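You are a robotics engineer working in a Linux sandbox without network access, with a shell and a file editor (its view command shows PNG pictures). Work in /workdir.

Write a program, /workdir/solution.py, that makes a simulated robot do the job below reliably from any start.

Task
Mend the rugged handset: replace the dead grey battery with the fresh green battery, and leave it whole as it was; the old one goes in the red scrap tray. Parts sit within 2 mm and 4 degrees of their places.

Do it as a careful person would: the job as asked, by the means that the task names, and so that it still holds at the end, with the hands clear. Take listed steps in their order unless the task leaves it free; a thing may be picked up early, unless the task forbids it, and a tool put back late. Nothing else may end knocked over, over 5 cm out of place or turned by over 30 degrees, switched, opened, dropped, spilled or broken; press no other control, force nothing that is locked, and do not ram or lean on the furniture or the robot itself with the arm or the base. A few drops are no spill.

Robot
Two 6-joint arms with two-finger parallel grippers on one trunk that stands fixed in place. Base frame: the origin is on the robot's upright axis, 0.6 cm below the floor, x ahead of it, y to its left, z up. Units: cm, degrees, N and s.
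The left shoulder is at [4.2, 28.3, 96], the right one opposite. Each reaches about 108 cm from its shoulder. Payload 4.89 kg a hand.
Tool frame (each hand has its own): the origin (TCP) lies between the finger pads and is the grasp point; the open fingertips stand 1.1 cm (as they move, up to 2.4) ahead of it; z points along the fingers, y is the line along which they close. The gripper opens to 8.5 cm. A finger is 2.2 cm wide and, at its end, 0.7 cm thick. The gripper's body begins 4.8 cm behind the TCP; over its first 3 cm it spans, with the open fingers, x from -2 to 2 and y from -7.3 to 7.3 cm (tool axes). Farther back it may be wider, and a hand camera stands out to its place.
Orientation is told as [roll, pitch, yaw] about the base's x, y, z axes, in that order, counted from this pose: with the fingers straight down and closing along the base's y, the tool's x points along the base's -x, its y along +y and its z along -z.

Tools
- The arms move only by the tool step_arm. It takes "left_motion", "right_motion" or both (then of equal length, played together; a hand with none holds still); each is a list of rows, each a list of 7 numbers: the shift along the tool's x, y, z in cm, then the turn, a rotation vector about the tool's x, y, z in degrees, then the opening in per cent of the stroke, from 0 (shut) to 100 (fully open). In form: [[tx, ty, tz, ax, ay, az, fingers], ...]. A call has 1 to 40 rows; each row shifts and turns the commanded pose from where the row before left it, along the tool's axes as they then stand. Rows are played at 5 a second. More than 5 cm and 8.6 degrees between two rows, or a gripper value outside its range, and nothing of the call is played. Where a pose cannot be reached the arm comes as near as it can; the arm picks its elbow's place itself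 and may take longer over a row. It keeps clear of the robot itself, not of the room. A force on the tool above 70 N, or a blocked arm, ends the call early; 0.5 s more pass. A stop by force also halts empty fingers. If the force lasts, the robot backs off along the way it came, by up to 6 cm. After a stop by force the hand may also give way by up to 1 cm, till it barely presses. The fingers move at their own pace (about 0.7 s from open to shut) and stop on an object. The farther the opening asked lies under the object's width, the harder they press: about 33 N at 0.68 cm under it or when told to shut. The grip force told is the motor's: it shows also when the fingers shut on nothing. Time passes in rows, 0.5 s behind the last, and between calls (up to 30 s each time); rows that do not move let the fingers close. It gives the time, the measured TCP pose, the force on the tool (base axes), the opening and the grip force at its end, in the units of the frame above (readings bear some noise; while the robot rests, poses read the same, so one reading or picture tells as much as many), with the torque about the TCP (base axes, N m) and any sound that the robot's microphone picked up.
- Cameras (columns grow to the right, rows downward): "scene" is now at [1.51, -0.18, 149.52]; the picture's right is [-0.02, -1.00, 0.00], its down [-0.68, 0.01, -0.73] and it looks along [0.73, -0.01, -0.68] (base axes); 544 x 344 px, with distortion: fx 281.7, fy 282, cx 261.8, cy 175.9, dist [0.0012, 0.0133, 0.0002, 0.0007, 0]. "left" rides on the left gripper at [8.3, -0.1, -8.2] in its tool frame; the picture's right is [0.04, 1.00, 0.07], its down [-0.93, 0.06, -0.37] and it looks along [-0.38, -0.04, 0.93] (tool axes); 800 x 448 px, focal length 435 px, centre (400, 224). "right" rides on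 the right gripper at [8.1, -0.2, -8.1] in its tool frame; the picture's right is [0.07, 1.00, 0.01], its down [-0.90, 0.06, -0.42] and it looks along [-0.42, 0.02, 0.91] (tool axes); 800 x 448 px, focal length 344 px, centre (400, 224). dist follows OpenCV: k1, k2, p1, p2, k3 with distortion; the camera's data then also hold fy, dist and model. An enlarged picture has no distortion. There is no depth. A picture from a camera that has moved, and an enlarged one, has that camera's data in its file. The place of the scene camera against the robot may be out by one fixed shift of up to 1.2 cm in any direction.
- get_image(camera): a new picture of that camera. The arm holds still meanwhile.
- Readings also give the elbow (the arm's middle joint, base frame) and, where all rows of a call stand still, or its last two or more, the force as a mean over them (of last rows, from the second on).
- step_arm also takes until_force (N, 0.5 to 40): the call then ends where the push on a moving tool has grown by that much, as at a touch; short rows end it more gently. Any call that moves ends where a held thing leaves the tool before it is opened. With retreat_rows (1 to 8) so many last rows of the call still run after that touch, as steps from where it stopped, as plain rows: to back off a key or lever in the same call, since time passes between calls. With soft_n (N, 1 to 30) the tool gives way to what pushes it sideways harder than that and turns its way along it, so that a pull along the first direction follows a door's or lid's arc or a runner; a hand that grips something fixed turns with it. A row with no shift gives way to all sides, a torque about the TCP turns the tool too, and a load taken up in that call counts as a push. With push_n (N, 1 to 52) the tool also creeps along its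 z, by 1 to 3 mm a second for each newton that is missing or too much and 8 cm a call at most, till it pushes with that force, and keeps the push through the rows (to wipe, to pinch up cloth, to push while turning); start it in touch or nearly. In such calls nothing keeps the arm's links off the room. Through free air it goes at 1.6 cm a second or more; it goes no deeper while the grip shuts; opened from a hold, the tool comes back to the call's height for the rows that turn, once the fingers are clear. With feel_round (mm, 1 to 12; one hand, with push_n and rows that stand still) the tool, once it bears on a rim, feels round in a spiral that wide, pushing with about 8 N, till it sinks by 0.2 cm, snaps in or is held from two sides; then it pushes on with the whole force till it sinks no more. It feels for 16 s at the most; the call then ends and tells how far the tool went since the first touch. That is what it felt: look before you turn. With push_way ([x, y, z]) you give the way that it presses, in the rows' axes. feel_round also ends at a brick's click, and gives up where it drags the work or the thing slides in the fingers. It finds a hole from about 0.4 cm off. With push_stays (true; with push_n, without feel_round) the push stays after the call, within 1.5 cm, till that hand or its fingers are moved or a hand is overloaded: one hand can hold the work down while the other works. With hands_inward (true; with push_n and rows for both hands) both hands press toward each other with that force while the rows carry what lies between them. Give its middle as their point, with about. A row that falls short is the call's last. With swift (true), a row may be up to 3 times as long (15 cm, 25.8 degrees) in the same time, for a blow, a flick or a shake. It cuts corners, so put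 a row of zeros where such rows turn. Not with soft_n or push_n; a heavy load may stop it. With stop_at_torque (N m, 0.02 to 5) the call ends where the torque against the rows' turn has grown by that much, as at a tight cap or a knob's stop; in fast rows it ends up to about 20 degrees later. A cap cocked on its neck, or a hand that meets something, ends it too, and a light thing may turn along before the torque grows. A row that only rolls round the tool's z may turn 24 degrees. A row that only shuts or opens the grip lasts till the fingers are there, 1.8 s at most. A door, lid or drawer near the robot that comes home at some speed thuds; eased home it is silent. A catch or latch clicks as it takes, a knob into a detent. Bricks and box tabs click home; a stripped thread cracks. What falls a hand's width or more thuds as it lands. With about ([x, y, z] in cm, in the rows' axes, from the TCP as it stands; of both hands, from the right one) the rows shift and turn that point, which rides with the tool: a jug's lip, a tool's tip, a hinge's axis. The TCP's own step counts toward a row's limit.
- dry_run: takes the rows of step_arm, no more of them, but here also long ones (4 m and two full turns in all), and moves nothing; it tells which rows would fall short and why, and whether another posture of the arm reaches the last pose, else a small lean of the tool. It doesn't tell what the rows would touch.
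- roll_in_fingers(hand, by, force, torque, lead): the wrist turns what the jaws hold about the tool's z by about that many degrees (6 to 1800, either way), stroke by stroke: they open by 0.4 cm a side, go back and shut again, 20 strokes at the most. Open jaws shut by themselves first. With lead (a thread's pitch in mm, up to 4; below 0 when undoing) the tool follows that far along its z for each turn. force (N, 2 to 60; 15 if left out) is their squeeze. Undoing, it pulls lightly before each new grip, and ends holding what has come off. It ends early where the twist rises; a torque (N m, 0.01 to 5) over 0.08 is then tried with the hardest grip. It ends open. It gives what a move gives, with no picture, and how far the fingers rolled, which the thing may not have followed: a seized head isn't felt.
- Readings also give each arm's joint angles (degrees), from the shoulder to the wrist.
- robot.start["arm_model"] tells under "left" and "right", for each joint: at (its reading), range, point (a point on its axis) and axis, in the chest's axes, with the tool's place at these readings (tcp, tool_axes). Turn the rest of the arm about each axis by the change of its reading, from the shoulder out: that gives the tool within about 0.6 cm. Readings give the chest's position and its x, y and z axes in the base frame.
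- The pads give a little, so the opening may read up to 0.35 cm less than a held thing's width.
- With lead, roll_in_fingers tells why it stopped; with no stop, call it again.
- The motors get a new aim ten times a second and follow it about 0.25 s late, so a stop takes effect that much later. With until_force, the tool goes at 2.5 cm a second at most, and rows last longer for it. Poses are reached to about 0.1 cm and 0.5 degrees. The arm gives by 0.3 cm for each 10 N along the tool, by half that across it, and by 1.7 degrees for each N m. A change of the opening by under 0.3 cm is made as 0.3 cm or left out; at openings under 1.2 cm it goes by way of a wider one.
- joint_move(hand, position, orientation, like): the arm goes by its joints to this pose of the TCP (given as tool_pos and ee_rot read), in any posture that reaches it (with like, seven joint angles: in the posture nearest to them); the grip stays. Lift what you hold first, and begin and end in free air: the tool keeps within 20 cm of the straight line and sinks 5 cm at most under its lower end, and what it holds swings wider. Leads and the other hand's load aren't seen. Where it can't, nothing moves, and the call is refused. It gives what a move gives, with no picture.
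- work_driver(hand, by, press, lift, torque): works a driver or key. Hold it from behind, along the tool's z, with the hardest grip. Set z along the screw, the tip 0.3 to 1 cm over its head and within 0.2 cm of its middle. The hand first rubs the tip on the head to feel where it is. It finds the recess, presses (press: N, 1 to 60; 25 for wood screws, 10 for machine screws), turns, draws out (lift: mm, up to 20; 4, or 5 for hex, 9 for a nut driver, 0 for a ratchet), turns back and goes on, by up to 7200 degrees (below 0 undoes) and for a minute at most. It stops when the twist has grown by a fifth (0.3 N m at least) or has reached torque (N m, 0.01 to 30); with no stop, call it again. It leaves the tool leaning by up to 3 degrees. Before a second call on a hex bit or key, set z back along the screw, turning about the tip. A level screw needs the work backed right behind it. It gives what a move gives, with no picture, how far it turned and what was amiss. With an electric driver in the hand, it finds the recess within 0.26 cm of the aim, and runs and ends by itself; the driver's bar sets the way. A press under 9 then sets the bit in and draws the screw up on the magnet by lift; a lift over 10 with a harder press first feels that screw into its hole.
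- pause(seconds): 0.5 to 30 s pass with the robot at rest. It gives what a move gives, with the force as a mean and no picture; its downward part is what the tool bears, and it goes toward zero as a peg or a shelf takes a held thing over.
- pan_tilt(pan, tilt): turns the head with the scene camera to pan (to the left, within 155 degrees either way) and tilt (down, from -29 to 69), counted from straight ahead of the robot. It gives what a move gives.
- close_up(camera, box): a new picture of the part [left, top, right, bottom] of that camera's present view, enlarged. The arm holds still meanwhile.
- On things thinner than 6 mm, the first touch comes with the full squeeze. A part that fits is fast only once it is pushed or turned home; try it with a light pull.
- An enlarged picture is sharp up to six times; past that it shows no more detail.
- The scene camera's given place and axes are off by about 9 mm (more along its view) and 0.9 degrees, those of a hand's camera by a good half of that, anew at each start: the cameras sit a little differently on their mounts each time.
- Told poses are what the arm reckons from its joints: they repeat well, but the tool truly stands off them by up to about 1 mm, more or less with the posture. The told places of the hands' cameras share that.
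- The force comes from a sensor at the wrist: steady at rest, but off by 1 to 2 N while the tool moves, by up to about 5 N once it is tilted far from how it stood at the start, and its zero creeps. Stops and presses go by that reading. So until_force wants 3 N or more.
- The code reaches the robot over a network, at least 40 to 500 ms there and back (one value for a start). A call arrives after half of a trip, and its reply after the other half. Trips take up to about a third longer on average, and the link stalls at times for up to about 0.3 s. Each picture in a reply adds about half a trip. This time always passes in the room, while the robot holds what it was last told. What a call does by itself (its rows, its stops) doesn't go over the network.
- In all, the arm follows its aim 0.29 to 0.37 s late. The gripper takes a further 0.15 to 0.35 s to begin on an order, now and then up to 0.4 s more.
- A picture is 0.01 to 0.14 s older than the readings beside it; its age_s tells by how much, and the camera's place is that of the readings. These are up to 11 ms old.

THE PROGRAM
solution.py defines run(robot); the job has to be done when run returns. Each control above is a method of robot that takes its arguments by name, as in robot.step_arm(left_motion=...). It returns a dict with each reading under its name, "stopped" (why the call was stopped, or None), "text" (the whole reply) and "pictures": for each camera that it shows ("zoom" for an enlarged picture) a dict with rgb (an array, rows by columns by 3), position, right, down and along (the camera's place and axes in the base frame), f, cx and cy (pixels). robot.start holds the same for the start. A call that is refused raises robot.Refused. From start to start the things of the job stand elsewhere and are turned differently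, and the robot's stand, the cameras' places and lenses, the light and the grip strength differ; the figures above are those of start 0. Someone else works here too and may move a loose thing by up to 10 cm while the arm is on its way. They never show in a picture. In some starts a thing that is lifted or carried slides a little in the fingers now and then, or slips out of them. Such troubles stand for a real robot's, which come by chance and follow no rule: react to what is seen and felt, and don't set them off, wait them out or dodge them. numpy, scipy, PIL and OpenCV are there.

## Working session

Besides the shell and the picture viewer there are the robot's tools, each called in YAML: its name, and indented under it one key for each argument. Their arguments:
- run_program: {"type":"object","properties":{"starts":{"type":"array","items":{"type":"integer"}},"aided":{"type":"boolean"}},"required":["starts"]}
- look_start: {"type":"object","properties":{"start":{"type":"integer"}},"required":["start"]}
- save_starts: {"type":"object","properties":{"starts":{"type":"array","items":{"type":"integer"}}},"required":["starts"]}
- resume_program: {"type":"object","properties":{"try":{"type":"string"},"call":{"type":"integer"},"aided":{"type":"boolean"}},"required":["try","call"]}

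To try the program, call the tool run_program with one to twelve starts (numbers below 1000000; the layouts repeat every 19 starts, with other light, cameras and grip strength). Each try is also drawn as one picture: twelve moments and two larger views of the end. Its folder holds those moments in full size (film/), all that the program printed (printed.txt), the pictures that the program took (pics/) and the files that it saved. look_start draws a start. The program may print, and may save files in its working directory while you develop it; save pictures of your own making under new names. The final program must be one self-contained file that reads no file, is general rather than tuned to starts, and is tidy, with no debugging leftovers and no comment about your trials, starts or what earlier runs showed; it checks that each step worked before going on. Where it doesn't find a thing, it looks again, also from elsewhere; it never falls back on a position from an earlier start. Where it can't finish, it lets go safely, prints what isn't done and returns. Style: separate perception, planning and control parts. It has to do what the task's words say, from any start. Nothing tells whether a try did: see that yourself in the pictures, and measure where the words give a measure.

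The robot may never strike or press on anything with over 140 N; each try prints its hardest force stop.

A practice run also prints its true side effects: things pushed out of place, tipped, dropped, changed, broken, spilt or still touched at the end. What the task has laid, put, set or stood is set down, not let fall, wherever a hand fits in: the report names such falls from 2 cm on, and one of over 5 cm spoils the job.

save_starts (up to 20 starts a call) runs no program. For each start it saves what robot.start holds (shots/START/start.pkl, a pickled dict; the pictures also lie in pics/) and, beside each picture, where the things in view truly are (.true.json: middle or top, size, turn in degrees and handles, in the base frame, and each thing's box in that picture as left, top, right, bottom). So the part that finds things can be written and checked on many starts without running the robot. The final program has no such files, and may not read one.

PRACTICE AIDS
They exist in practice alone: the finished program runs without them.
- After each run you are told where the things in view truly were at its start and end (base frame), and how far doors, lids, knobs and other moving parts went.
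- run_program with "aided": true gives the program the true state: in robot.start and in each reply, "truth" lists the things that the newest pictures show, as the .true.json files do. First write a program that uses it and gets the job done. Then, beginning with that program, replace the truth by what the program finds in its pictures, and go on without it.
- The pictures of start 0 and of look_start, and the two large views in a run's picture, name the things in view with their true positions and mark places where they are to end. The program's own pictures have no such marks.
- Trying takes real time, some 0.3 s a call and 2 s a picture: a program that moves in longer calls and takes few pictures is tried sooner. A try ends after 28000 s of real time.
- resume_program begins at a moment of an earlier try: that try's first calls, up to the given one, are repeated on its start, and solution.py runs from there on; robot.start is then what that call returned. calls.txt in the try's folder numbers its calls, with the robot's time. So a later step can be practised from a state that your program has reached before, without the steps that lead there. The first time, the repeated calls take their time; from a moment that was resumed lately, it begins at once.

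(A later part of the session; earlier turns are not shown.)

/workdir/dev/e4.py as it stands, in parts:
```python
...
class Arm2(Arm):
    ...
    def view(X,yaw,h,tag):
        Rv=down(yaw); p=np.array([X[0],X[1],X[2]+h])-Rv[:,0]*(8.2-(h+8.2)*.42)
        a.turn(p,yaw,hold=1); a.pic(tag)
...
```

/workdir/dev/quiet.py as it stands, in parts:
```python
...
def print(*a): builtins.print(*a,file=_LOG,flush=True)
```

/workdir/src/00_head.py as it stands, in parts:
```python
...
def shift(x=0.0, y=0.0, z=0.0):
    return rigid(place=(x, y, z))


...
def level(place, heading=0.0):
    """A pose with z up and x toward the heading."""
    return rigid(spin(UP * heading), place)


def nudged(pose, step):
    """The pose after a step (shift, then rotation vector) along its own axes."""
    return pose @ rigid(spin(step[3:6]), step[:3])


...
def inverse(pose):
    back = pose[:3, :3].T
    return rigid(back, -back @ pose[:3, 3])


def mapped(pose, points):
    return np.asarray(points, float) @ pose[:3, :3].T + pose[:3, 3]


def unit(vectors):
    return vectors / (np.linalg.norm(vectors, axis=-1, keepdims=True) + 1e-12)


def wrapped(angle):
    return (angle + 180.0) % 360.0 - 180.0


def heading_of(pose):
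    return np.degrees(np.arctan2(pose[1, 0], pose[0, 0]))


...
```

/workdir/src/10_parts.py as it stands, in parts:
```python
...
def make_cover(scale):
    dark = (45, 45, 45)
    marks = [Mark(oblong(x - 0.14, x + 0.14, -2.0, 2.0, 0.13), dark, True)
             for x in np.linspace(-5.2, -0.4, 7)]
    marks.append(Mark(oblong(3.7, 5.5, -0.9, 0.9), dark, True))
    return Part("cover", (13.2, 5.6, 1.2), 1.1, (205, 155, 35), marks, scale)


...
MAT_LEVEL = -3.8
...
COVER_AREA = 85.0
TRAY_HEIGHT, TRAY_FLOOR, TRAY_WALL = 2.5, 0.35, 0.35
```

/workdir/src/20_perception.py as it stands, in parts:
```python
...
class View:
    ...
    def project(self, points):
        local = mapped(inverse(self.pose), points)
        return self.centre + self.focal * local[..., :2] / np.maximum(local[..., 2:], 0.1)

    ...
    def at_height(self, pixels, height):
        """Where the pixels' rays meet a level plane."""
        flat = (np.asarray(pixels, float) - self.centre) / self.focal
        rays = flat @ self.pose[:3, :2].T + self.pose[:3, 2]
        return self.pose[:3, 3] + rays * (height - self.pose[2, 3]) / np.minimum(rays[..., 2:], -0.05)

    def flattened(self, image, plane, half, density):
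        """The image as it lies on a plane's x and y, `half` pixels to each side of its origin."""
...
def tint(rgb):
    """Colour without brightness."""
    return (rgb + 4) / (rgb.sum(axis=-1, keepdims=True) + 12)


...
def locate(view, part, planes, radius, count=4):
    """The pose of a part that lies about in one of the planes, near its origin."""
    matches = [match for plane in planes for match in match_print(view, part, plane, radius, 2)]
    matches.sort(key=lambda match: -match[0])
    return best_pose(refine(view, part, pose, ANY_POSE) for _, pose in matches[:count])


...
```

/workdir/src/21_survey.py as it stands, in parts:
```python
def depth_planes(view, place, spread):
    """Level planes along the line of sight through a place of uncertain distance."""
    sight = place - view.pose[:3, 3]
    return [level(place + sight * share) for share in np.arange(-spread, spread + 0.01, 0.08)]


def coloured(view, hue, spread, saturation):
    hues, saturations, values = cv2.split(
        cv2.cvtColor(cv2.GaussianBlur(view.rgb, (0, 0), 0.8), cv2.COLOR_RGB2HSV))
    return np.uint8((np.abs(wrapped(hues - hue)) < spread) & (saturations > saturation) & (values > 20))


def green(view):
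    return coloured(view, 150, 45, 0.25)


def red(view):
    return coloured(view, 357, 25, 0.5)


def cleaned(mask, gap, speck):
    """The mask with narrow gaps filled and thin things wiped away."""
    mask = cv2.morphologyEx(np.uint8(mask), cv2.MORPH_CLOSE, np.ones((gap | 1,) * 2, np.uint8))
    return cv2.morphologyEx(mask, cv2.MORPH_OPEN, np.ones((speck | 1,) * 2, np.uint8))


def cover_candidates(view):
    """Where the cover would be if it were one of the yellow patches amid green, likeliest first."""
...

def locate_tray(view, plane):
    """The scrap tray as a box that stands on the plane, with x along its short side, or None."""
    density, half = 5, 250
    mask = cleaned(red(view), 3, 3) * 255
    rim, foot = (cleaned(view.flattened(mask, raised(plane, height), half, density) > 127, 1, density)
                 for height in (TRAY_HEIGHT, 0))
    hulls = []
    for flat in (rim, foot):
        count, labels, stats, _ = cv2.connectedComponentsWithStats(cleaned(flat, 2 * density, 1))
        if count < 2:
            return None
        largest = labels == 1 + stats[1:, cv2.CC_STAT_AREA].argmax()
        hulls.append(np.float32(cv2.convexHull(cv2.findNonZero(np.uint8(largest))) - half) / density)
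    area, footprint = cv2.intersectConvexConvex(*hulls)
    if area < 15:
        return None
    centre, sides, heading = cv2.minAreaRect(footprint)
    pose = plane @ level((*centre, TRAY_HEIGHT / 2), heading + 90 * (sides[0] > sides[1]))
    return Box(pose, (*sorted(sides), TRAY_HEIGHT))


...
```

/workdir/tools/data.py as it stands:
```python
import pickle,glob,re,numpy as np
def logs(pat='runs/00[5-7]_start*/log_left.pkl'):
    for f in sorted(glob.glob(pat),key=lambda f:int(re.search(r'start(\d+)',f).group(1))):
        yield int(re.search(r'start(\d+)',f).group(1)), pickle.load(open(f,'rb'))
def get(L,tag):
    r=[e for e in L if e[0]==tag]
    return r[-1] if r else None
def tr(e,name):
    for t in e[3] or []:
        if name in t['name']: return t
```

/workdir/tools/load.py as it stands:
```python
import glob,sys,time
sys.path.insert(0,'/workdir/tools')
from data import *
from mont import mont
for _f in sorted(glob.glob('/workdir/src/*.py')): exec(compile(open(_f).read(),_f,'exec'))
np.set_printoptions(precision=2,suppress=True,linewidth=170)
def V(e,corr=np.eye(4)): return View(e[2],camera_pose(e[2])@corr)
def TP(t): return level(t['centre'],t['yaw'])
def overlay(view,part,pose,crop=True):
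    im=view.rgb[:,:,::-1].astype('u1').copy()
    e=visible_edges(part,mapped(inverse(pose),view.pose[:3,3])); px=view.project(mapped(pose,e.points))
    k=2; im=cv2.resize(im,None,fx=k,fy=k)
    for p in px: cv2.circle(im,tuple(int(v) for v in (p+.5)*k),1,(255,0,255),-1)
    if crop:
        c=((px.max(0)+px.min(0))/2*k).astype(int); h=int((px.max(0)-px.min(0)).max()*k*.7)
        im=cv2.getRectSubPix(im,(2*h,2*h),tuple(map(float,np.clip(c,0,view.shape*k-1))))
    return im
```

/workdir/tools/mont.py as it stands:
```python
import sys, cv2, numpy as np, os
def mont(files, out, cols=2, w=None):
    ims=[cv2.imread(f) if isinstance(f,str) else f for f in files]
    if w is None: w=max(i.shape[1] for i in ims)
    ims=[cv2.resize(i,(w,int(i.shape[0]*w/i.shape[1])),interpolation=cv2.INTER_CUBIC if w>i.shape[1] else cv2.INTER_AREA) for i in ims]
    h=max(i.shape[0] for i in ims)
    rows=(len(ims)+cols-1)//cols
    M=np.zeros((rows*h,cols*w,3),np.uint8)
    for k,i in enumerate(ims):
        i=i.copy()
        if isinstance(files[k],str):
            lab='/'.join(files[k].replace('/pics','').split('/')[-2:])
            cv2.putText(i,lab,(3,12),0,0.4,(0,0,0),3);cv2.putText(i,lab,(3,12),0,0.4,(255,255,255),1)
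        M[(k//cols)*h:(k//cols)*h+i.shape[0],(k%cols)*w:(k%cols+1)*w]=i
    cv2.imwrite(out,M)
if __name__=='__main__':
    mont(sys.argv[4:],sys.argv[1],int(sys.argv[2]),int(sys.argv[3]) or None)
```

View /workdir/tmp/a.png

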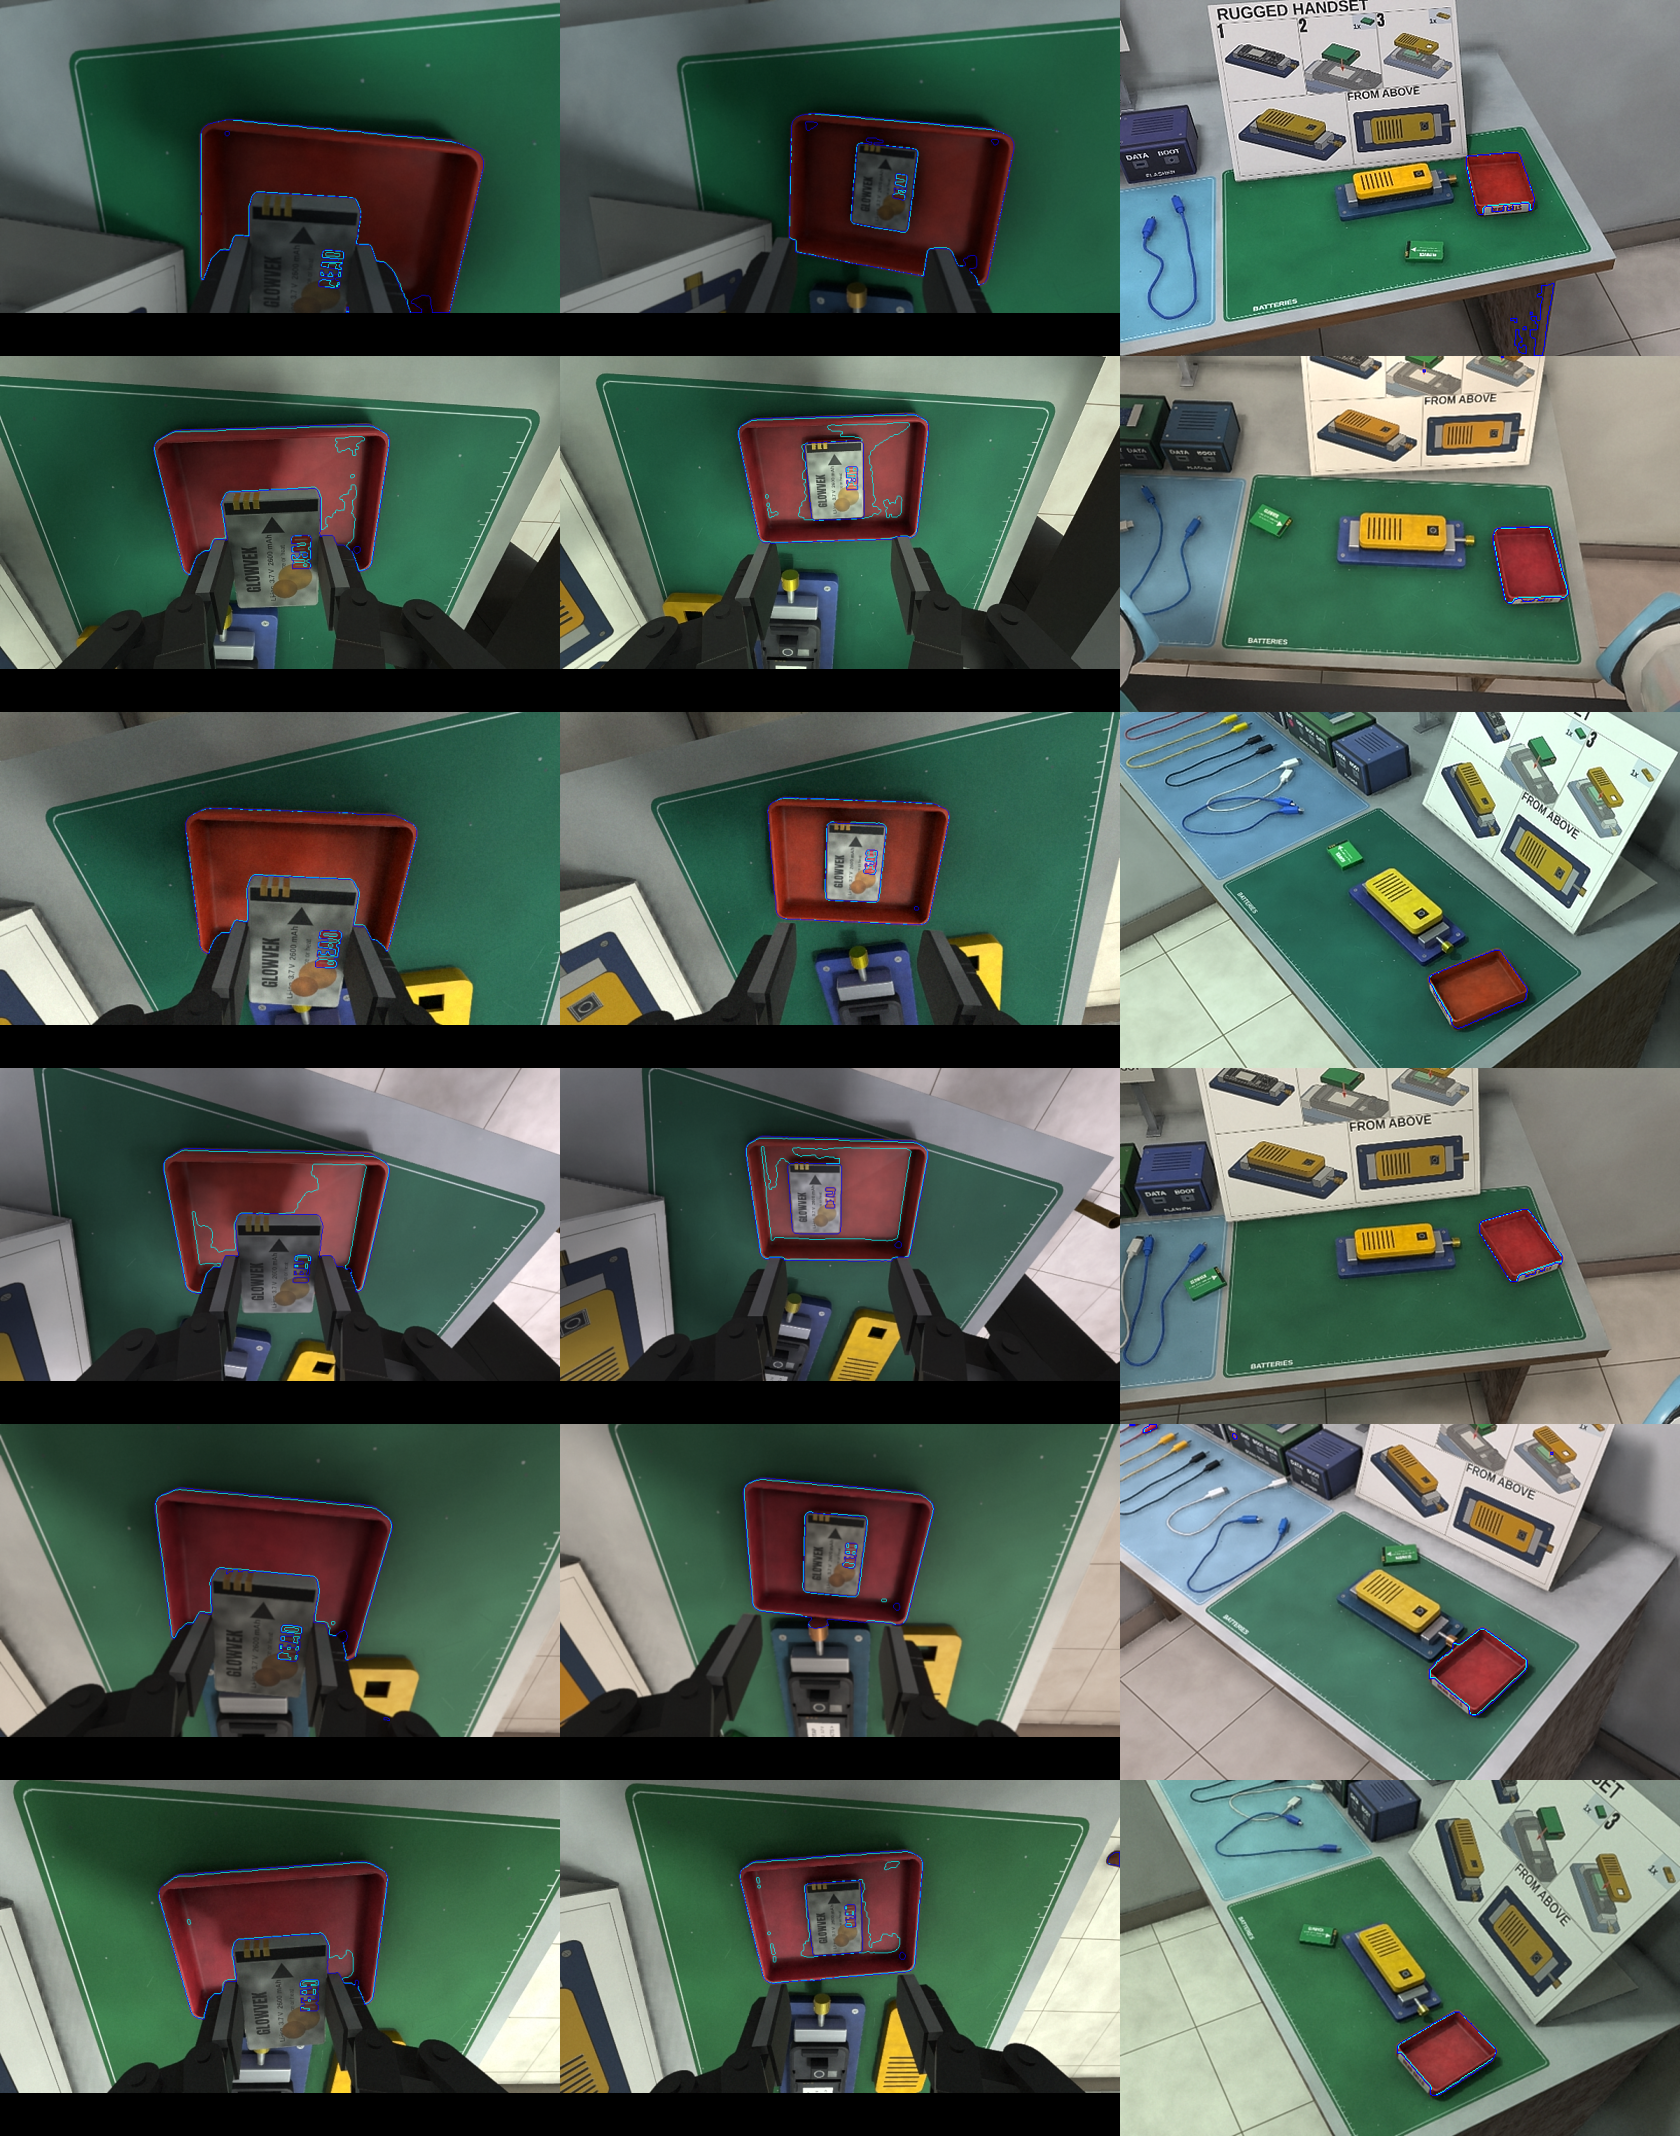

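```bash
cd /workdir && python3 - <<'E'
p='src/21_survey.py'; s=open(p).read()
a=s.index('def locate_tray')
s=s[:a]+'''def locate_tray(view, mat_height):
    """The pose of the scrap tray's middle, with x along its short side, or None."""
    outlines, _ = cv2.findContours(cleaned(red(view), 5, 3), cv2.RETR_EXTERNAL, cv2.CHAIN_APPROX_SIMPLE)
    for hull in sorted(map(cv2.convexHull, outlines), key=cv2.contourArea, reverse=True)[:4]:
        area, footprint = cv2.intersectConvexConvex(*(
            np.float32(view.at_height(hull[:, 0], mat_height + z)[:, :2]) for z in (0, TRAY_SIZE[2])))
        if area < 25:
            continue
        centre, sides, heading = cv2.minAreaRect(footprint)
        unseen = TRAY_SIZE[:2] - sorted(sides)
        if unseen.min() < -3:
            continue
        # What is not seen of it lies beyond the picture's border or behind the fingers.
        seen = level((*centre, mat_height + TRAY_SIZE[2] / 2), heading + 90 * (sides[0] > sides[1]))
        return max((seen @ shift(*np.maximum(unseen - 0.3, 0) * way) for way in product((-0.5, 0.5), repeat=2)),
                   key=lambda pose: np.linalg.norm(view.project(pose[:3, 3]) / view.shape - (0.5, 0.35)))
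    return None


class Mat:
    """The work mat and what stands behind it, on a plane whose origin lies under the handset
    and whose y points away from the robot."""

    DENSITY, HALF = 2, 100

    def __init__(self, view, plane):
        self.plane, self.height = plane, plane[2, 3]
        self.ticks = np.arange(-self.HALF, self.HALF + 1) / self.DENSITY
        self.cells = np.dstack(np.meshgrid(self.ticks, self.ticks, 0))
        rgb, greenery, redness = (view.flattened(image, plane, self.HALF, self.DENSITY) for image in (
            cv2.GaussianBlur(view.rgb, (0, 0), 1.5), green(view), red(view)))

        nearby = (np.linalg.norm(self.cells, axis=2) < 16) & (greenery > 0)
        alike = np.abs(tint(rgb) - np.median(tint(rgb[nearby]), axis=0)).sum(axis=2) < 0.15
        _, patches = cv2.connectedComponents(cleaned(alike & greenery, 3, 3))
        bare = np.uint8(np.isin(patches, patches[nearby]) & (patches > 0))
        self.margins = cv2.distanceTransform(bare, cv2.DIST_L2, 5) / self.DENSITY

        grey = rgb.min(axis=2) > 0.75 * rgb.max(axis=2)
        bench = np.median(rgb[grey & (cv2.dilate(bare, np.ones((11, 11))) > 0)])
        unlike = (rgb.min(axis=2) > 1.1 * bench) | (rgb.max(axis=2) < 0.55 * bench)
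        self.tall = cleaned(unlike & (greenery + redness == 0), 3, 5) > 0

    def margin(self, points):
        """How much bare mat there is round the points."""
        cells = np.round(mapped(inverse(self.plane), points)[:, :2] * self.DENSITY) + self.HALF
        columns, rows = np.clip(cells, 0, 2 * self.HALF).astype(int).T
        return self.margins[rows, columns].min()

    def bare_places(self):
        return mapped(self.plane, self.cells[::3, ::3][self.margins[::3, ::3] > 3])

    def backdrop(self):
        """Leaning boxes that stand for the leaflet and whatever else is behind the handset."""
        ends = (self.tall & (self.cells[..., 1] > 6)) | (self.cells[..., 1] > 22)
        return [Box(nudged(self.plane, (x, y, 0, -BACKDROP_LEAN, 0, 0)) @ shift(0, 10, 17), (3, 20, 34))
                for x, y in zip(self.ticks[::6], self.ticks[ends.argmax(axis=0)][::6])]


'''
s=s.replace('''def red(view):
    return coloured(view, 357, 25, 0.5)''','''def red(view):
    return coloured(view, 356, 24, 0.47)''')
open(p,'w').write(s)
p='src/10_parts.py'; s=open(p).read()
s=s.replace("TRAY_HEIGHT, TRAY_FLOOR, TRAY_WALL = 2.5, 0.35, 0.35","TRAY_SIZE, TRAY_WALL = np.array([9.6, 12.5, 2.5]), 0.35\nBACKDROP_LEAN = 28.0"); open(p,'w').write(s)
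E
cat > tools/t4.py <<'E'
exec(open('tools/load.py').read())
cal=pickle.load(open('tmp/cal.pkl','rb'))
ims=[]
for n,L in logs():
    corr,home,s=cal[n]; v=V(get(L,'scene'))
    c=cover_candidates(v)
    z=V(get(L,'s_r')); p=locate(z,make_cover(1),depth_planes(z,c[0],0.16),3)
    eye=z.pose[:3,3]; ray=unit(p[:3,3]-eye); off=home[:3,3]-(eye+ray*(ray@(home[:3,3]-eye)))
    a=V(get(L,'s_all')); a.pose=shift(*off)@a.pose
    plane=home@shift(z=MAT_LEVEL*s)
    mat=Mat(a,plane); tt=tr(get(L,'s_all'),'scrap') or tr(get(L,'dt'),'scrap')
    o=str(n)
    for vv in [a]+[V(get(L,tag),corr) for tag in ('dt','tray','v0')]:
        T2=locate_tray(vv,mat.height)
        o+=' | %s %.1f'%(T2[:2,3]-tt['centre'][:2],wrapped(2*(heading_of(T2)-tt['yaw']))/2) if T2 is not None else '| None'
    for tag,name,mk in [('d0','dead',make_dead_battery),('dg','dead',make_dead_battery),('f0','fresh',make_fresh_battery),('fg','fresh',make_fresh_battery),('v4','cover',make_cover)]:
        e=get(L,tag); part=mk(s); vv=V(e,corr); 
        fl=vv.flattened(vv.rgb,TP(tr(e,name))@shift(z=part.height/2),8,5)
        o+=' %s %s'%(tag,tint(np.median(fl.reshape(-1,3),axis=0)))
    print(o)
    im=a.flattened(a.rgb,plane,200,4)[:,:,::-1].astype('u1').copy()
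    for m,col in ((mat.margins>0,(255,0,255)),(mat.tall,(0,255,255))):
        cs,_=cv2.findContours(cv2.resize(np.uint8(m),(401,401)),cv2.RETR_LIST,cv2.CHAIN_APPROX_NONE); cv2.drawContours(im,cs,-1,col,1)
    for b in mat.backdrop():
        q=mapped(inverse(plane)@b.pose,(0,-10,-17)); cv2.circle(im,tuple(int(x) for x in q[:2]*4+200),3,(0,0,255),-1)
    ims.append(im[::-1].copy())
mont(ims,'tmp/a.png',5,400)
print([tint(m(1).colour) for m in (make_dead_battery,make_fresh_battery,make_cover)])
E
python3 tools/t4.py
```

```text
0 | [-0.12 -0.07] -0.7 | [-0.06 -0.13] 0.1 | [-0.06 -0.04] 0.2 | [ 0.19 -0.23] 0.2 d0 [0.34 0.33 0.33] dg [0.34 0.34 0.32] f0 [0.17 0.52 0.31] fg [0.19 0.5  0.31] v4 [0.53 0.42 0.05]
2 | [ 0.26 -0.11] -0.6 | [0.   0.02] -1.0 | [-0.    0.05] -0.6 | [-0.05 -0.14] -0.8 d0 [0.36 0.34 0.31] dg [0.37 0.34 0.3 ] f0 [0.18 0.54 0.29] fg [0.2  0.52 0.28] v4 [0.51 0.42 0.07]
3 | [-0.37 -0.03] -0.1 | [0.07 0.15] 0.8 | [0.11 0.11] 0.5 | [-0.06 -0.37] 0.6 d0 [0.38 0.33 0.29] dg [0.35 0.35 0.3 ] f0 [0.19 0.56 0.25] fg [0.21 0.53 0.27] v4 [0.49 0.4  0.11]
4 | [-0.08  0.06] -0.1 | [-0.01  0.13] 0.3 | [-0.03  0.12] 0.6 | [ 0.03 -0.19] 0.6 d0 [0.36 0.32 0.32] dg [0.36 0.33 0.32] f0 [0.21 0.52 0.27] fg [0.22 0.51 0.27] v4 [0.52 0.38 0.1 ]
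5 | [ 0.52 -0.5 ] 2.3 | [-0.04 -0.08] -0.3 | [-0.07  0.02] -1.1 | [-0.22  0.11] -0.8 d0 [0.37 0.31 0.31] dg [0.37 0.32 0.31] f0 [0.22 0.51 0.27] fg [0.26 0.47 0.28] v4 [0.51 0.38 0.11]
6 | [ 0.33 -0.19] 0.3 | [-0.04  0.09] -0.4 | [-0.05  0.17] -0.4 | [ 0.05 -0.03] -0.5 d0 [0.36 0.33 0.31] dg [0.34 0.34 0.31] f0 [0.24 0.44 0.31] fg [0.2  0.51 0.29] v4 [0.47 0.4  0.13]
7 | [-0.24 -0.01] 0.6 | [0.14 0.13] 0.3 | [0.14 0.13] 0.1 | [-0.03 -0.04] 0.2 d0 [0.35 0.33 0.31] dg [0.35 0.34 0.3 ] f0 [0.18 0.53 0.28] fg [0.21 0.5  0.29] v4 [0.52 0.41 0.07]
8 | [ 0.23 -0.02] 1.0 | [-0.04  0.08] -0.2 | [-0.03  0.06] -0.4 | [-0.09 -0.01] -0.2 d0 [0.37 0.32 0.3 ] dg [0.37 0.34 0.29] f0 [0.23 0.47 0.31] fg [0.24 0.46 0.3 ] v4 [0.55 0.41 0.04]
9 | [-0.03 -0.42] -0.4 | [-0.03  0.04] -0.0 | [-0.03  0.  ] 0.2 | [ 0.01 -0.21] 0.0 d0 [0.37 0.33 0.3 ] dg [0.36 0.35 0.29] f0 [0.18 0.52 0.31] fg [0.23 0.46 0.31] v4 [0.5  0.41 0.09]
10 | [-0.19  0.06] -1.4 | [-0.04  0.08] 0.4 | [0.01 0.07] 0.4 | [ 0.42 -0.15] 0.2 d0 [0.35 0.32 0.32] dg [0.35 0.33 0.32] f0 [0.26 0.41 0.33] fg [0.26 0.41 0.33] v4 [0.52 0.4  0.08]
11 | [0.35 0.43] -0.4 | [-0.06  0.03] 0.4 | [0.38 0.42] 0.4 | [0.38 0.13] 0.1 d0 [0.38 0.32 0.29] dg [0.37 0.34 0.29] f0 [0.26 0.48 0.26] fg [0.28 0.45 0.27] v4 [0.49 0.37 0.13]
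12 | [0.1  0.08] -0.2 | [0.03 0.04] -0.2 | [0.04 0.06] -0.3 | [0.08 0.06] -0.2 d0 [0.35 0.33 0.32] dg [0.35 0.34 0.31] f0 [0.28 0.39 0.33] fg [0.29 0.38 0.33] v4 [0.51 0.4  0.09]
13 | [-0.11 -0.2 ] -1.3 | [0.03 0.06] -0.5 | [ 0.04 -0.03] -0.4 | [ 0.04 -0.1 ] -0.4 d0 [0.36 0.34 0.3 ] dg [0.36 0.35 0.29] f0 [0.18 0.5  0.32] fg [0.2  0.47 0.32] v4 [0.52 0.43 0.05]
14 | [-0.14  0.28] 0.5 | [ 0.01 -0.01] 0.2 | [0.05 0.03] 0.1 | [ 0.   -0.08] -0.1 d0 [0.36 0.34 0.3 ] dg [0.35 0.35 0.3 ] f0 [0.29 0.4  0.31] fg [0.27 0.42 0.3 ] v4 [0.51 0.4  0.09]
[array([0.33, 0.33, 0.33]), array([0.2 , 0.53, 0.27]), array([0.51, 0.39, 0.1 ])]
```

View /workdir/tmp/a.png

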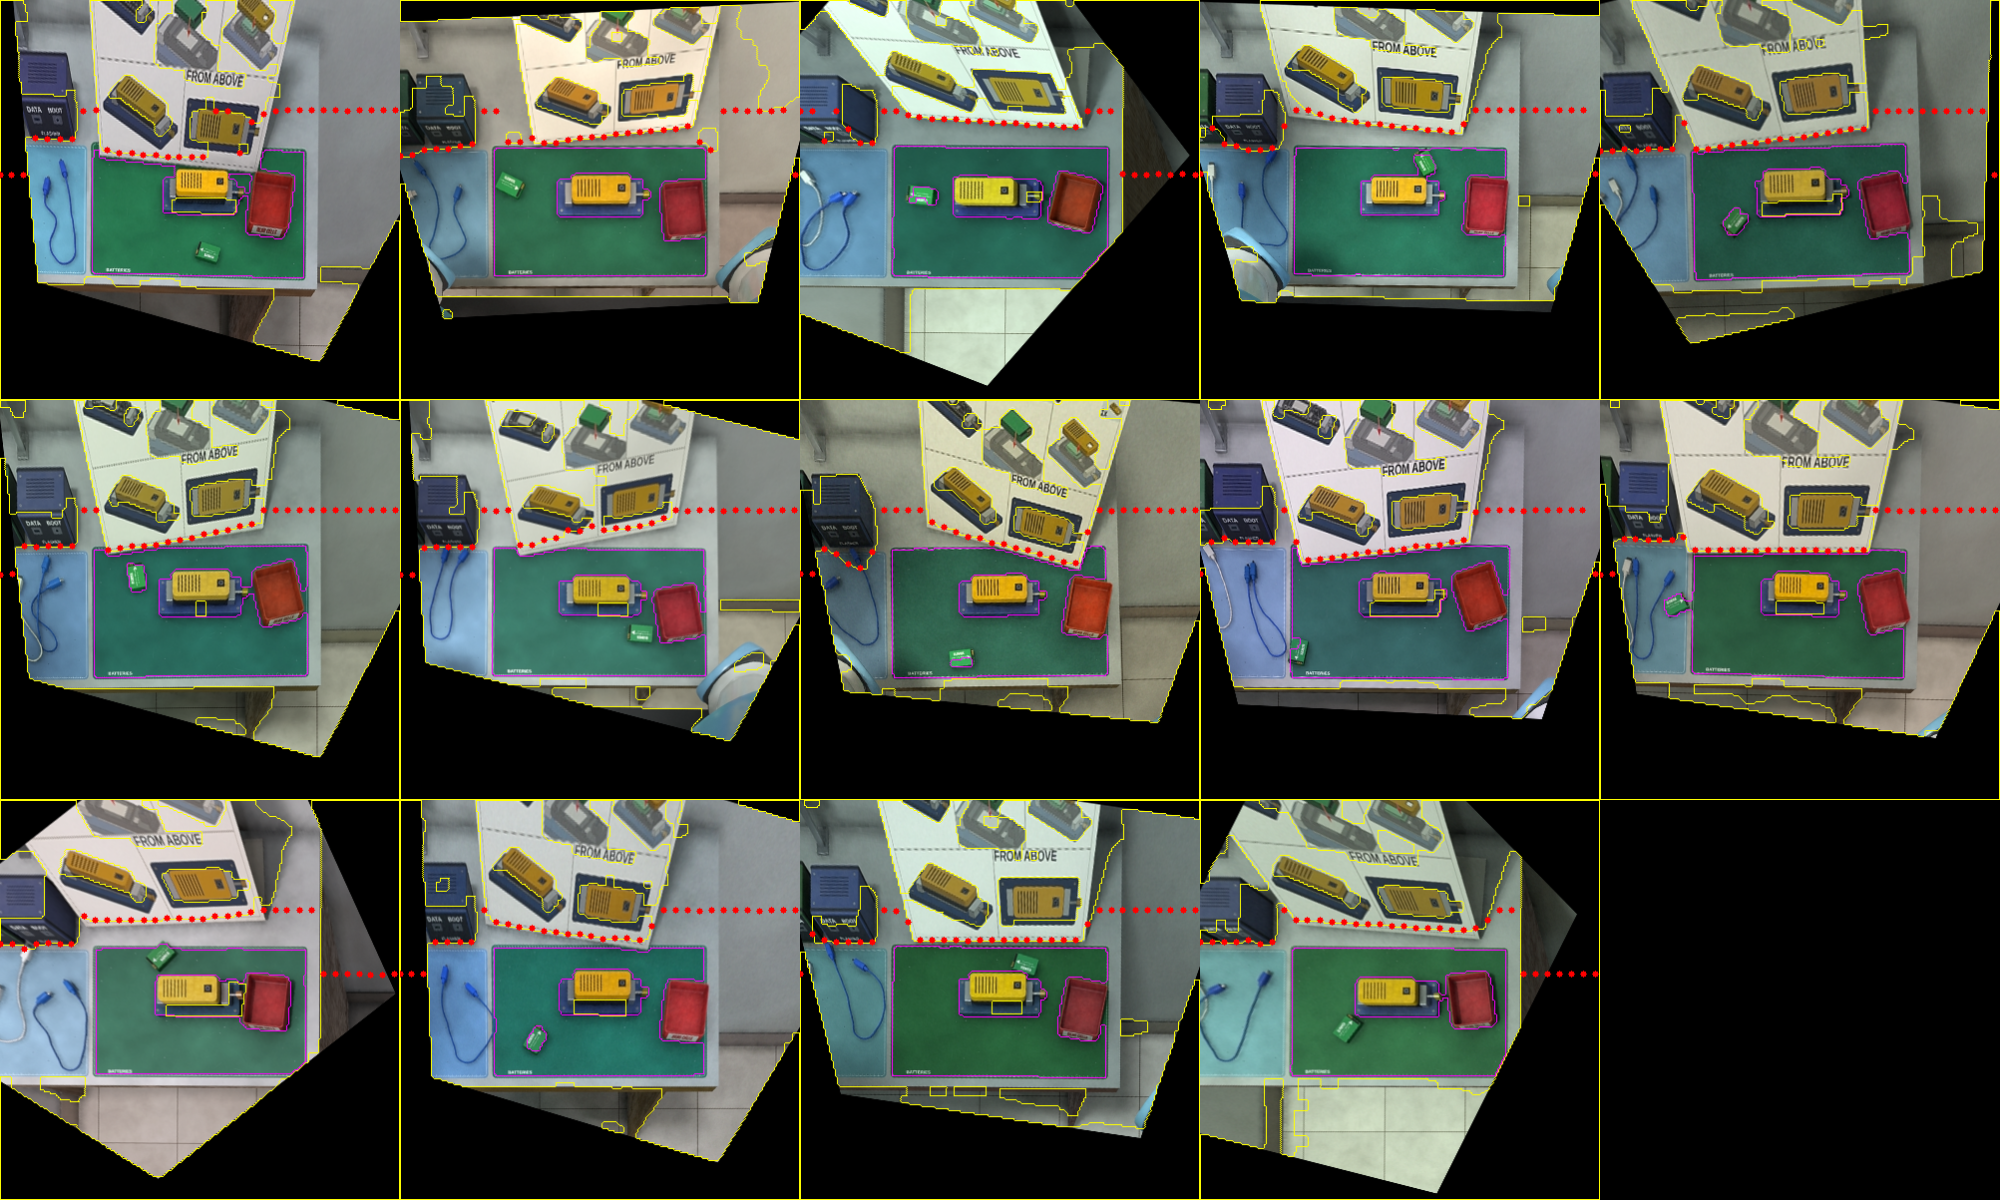

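```bash
cd /workdir && python3 - <<'E'
p='src/21_survey.py'; s=open(p).read()
a=s.index('        rgb, greenery, redness'); b=s.index('    def margin')
s=s[:a]+'''        rgb, greenery, colourful = (view.flattened(image, plane, self.HALF, self.DENSITY) for image in (
            cv2.GaussianBlur(view.rgb, (0, 0), 1.0), green(view), coloured(view, 0, 180, 0.25)))

        nearby = (np.linalg.norm(self.cells, axis=2) < 16) & (greenery > 0)
        alike = np.abs(tint(rgb) - np.median(tint(rgb[nearby]), axis=0)).sum(axis=2) < 0.15
        _, patches = cv2.connectedComponents(cleaned(alike & greenery, 3, 3))
        bare = np.uint8(np.isin(patches, patches[nearby]) & (patches > 0))
        self.margins = cv2.distanceTransform(bare, cv2.DIST_L2, 5) / self.DENSITY

        shade = rgb.max(axis=2)
        shade /= np.median(shade[(cv2.dilate(bare, np.ones((9, 9))) > 0) & (bare == 0)])
        flat = cv2.dilate(greenery | (colourful & (shade > 0.6)), np.ones((5, 5))) > 0
        busy = cv2.morphologyEx(shade, cv2.MORPH_GRADIENT, np.ones((3, 1))) > 0.1
        self.tall = (busy | (shade < 0.6) | (shade > 1.3)) & ~flat

'''+s[b:]
s=s.replace("(x, y, 0, -BACKDROP_LEAN","(x, y - 0.5, 0, -BACKDROP_LEAN")
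open(p,'w').write(s)
E
python3 tools/t4.py >/dev/null
```

```text
(no output)
```

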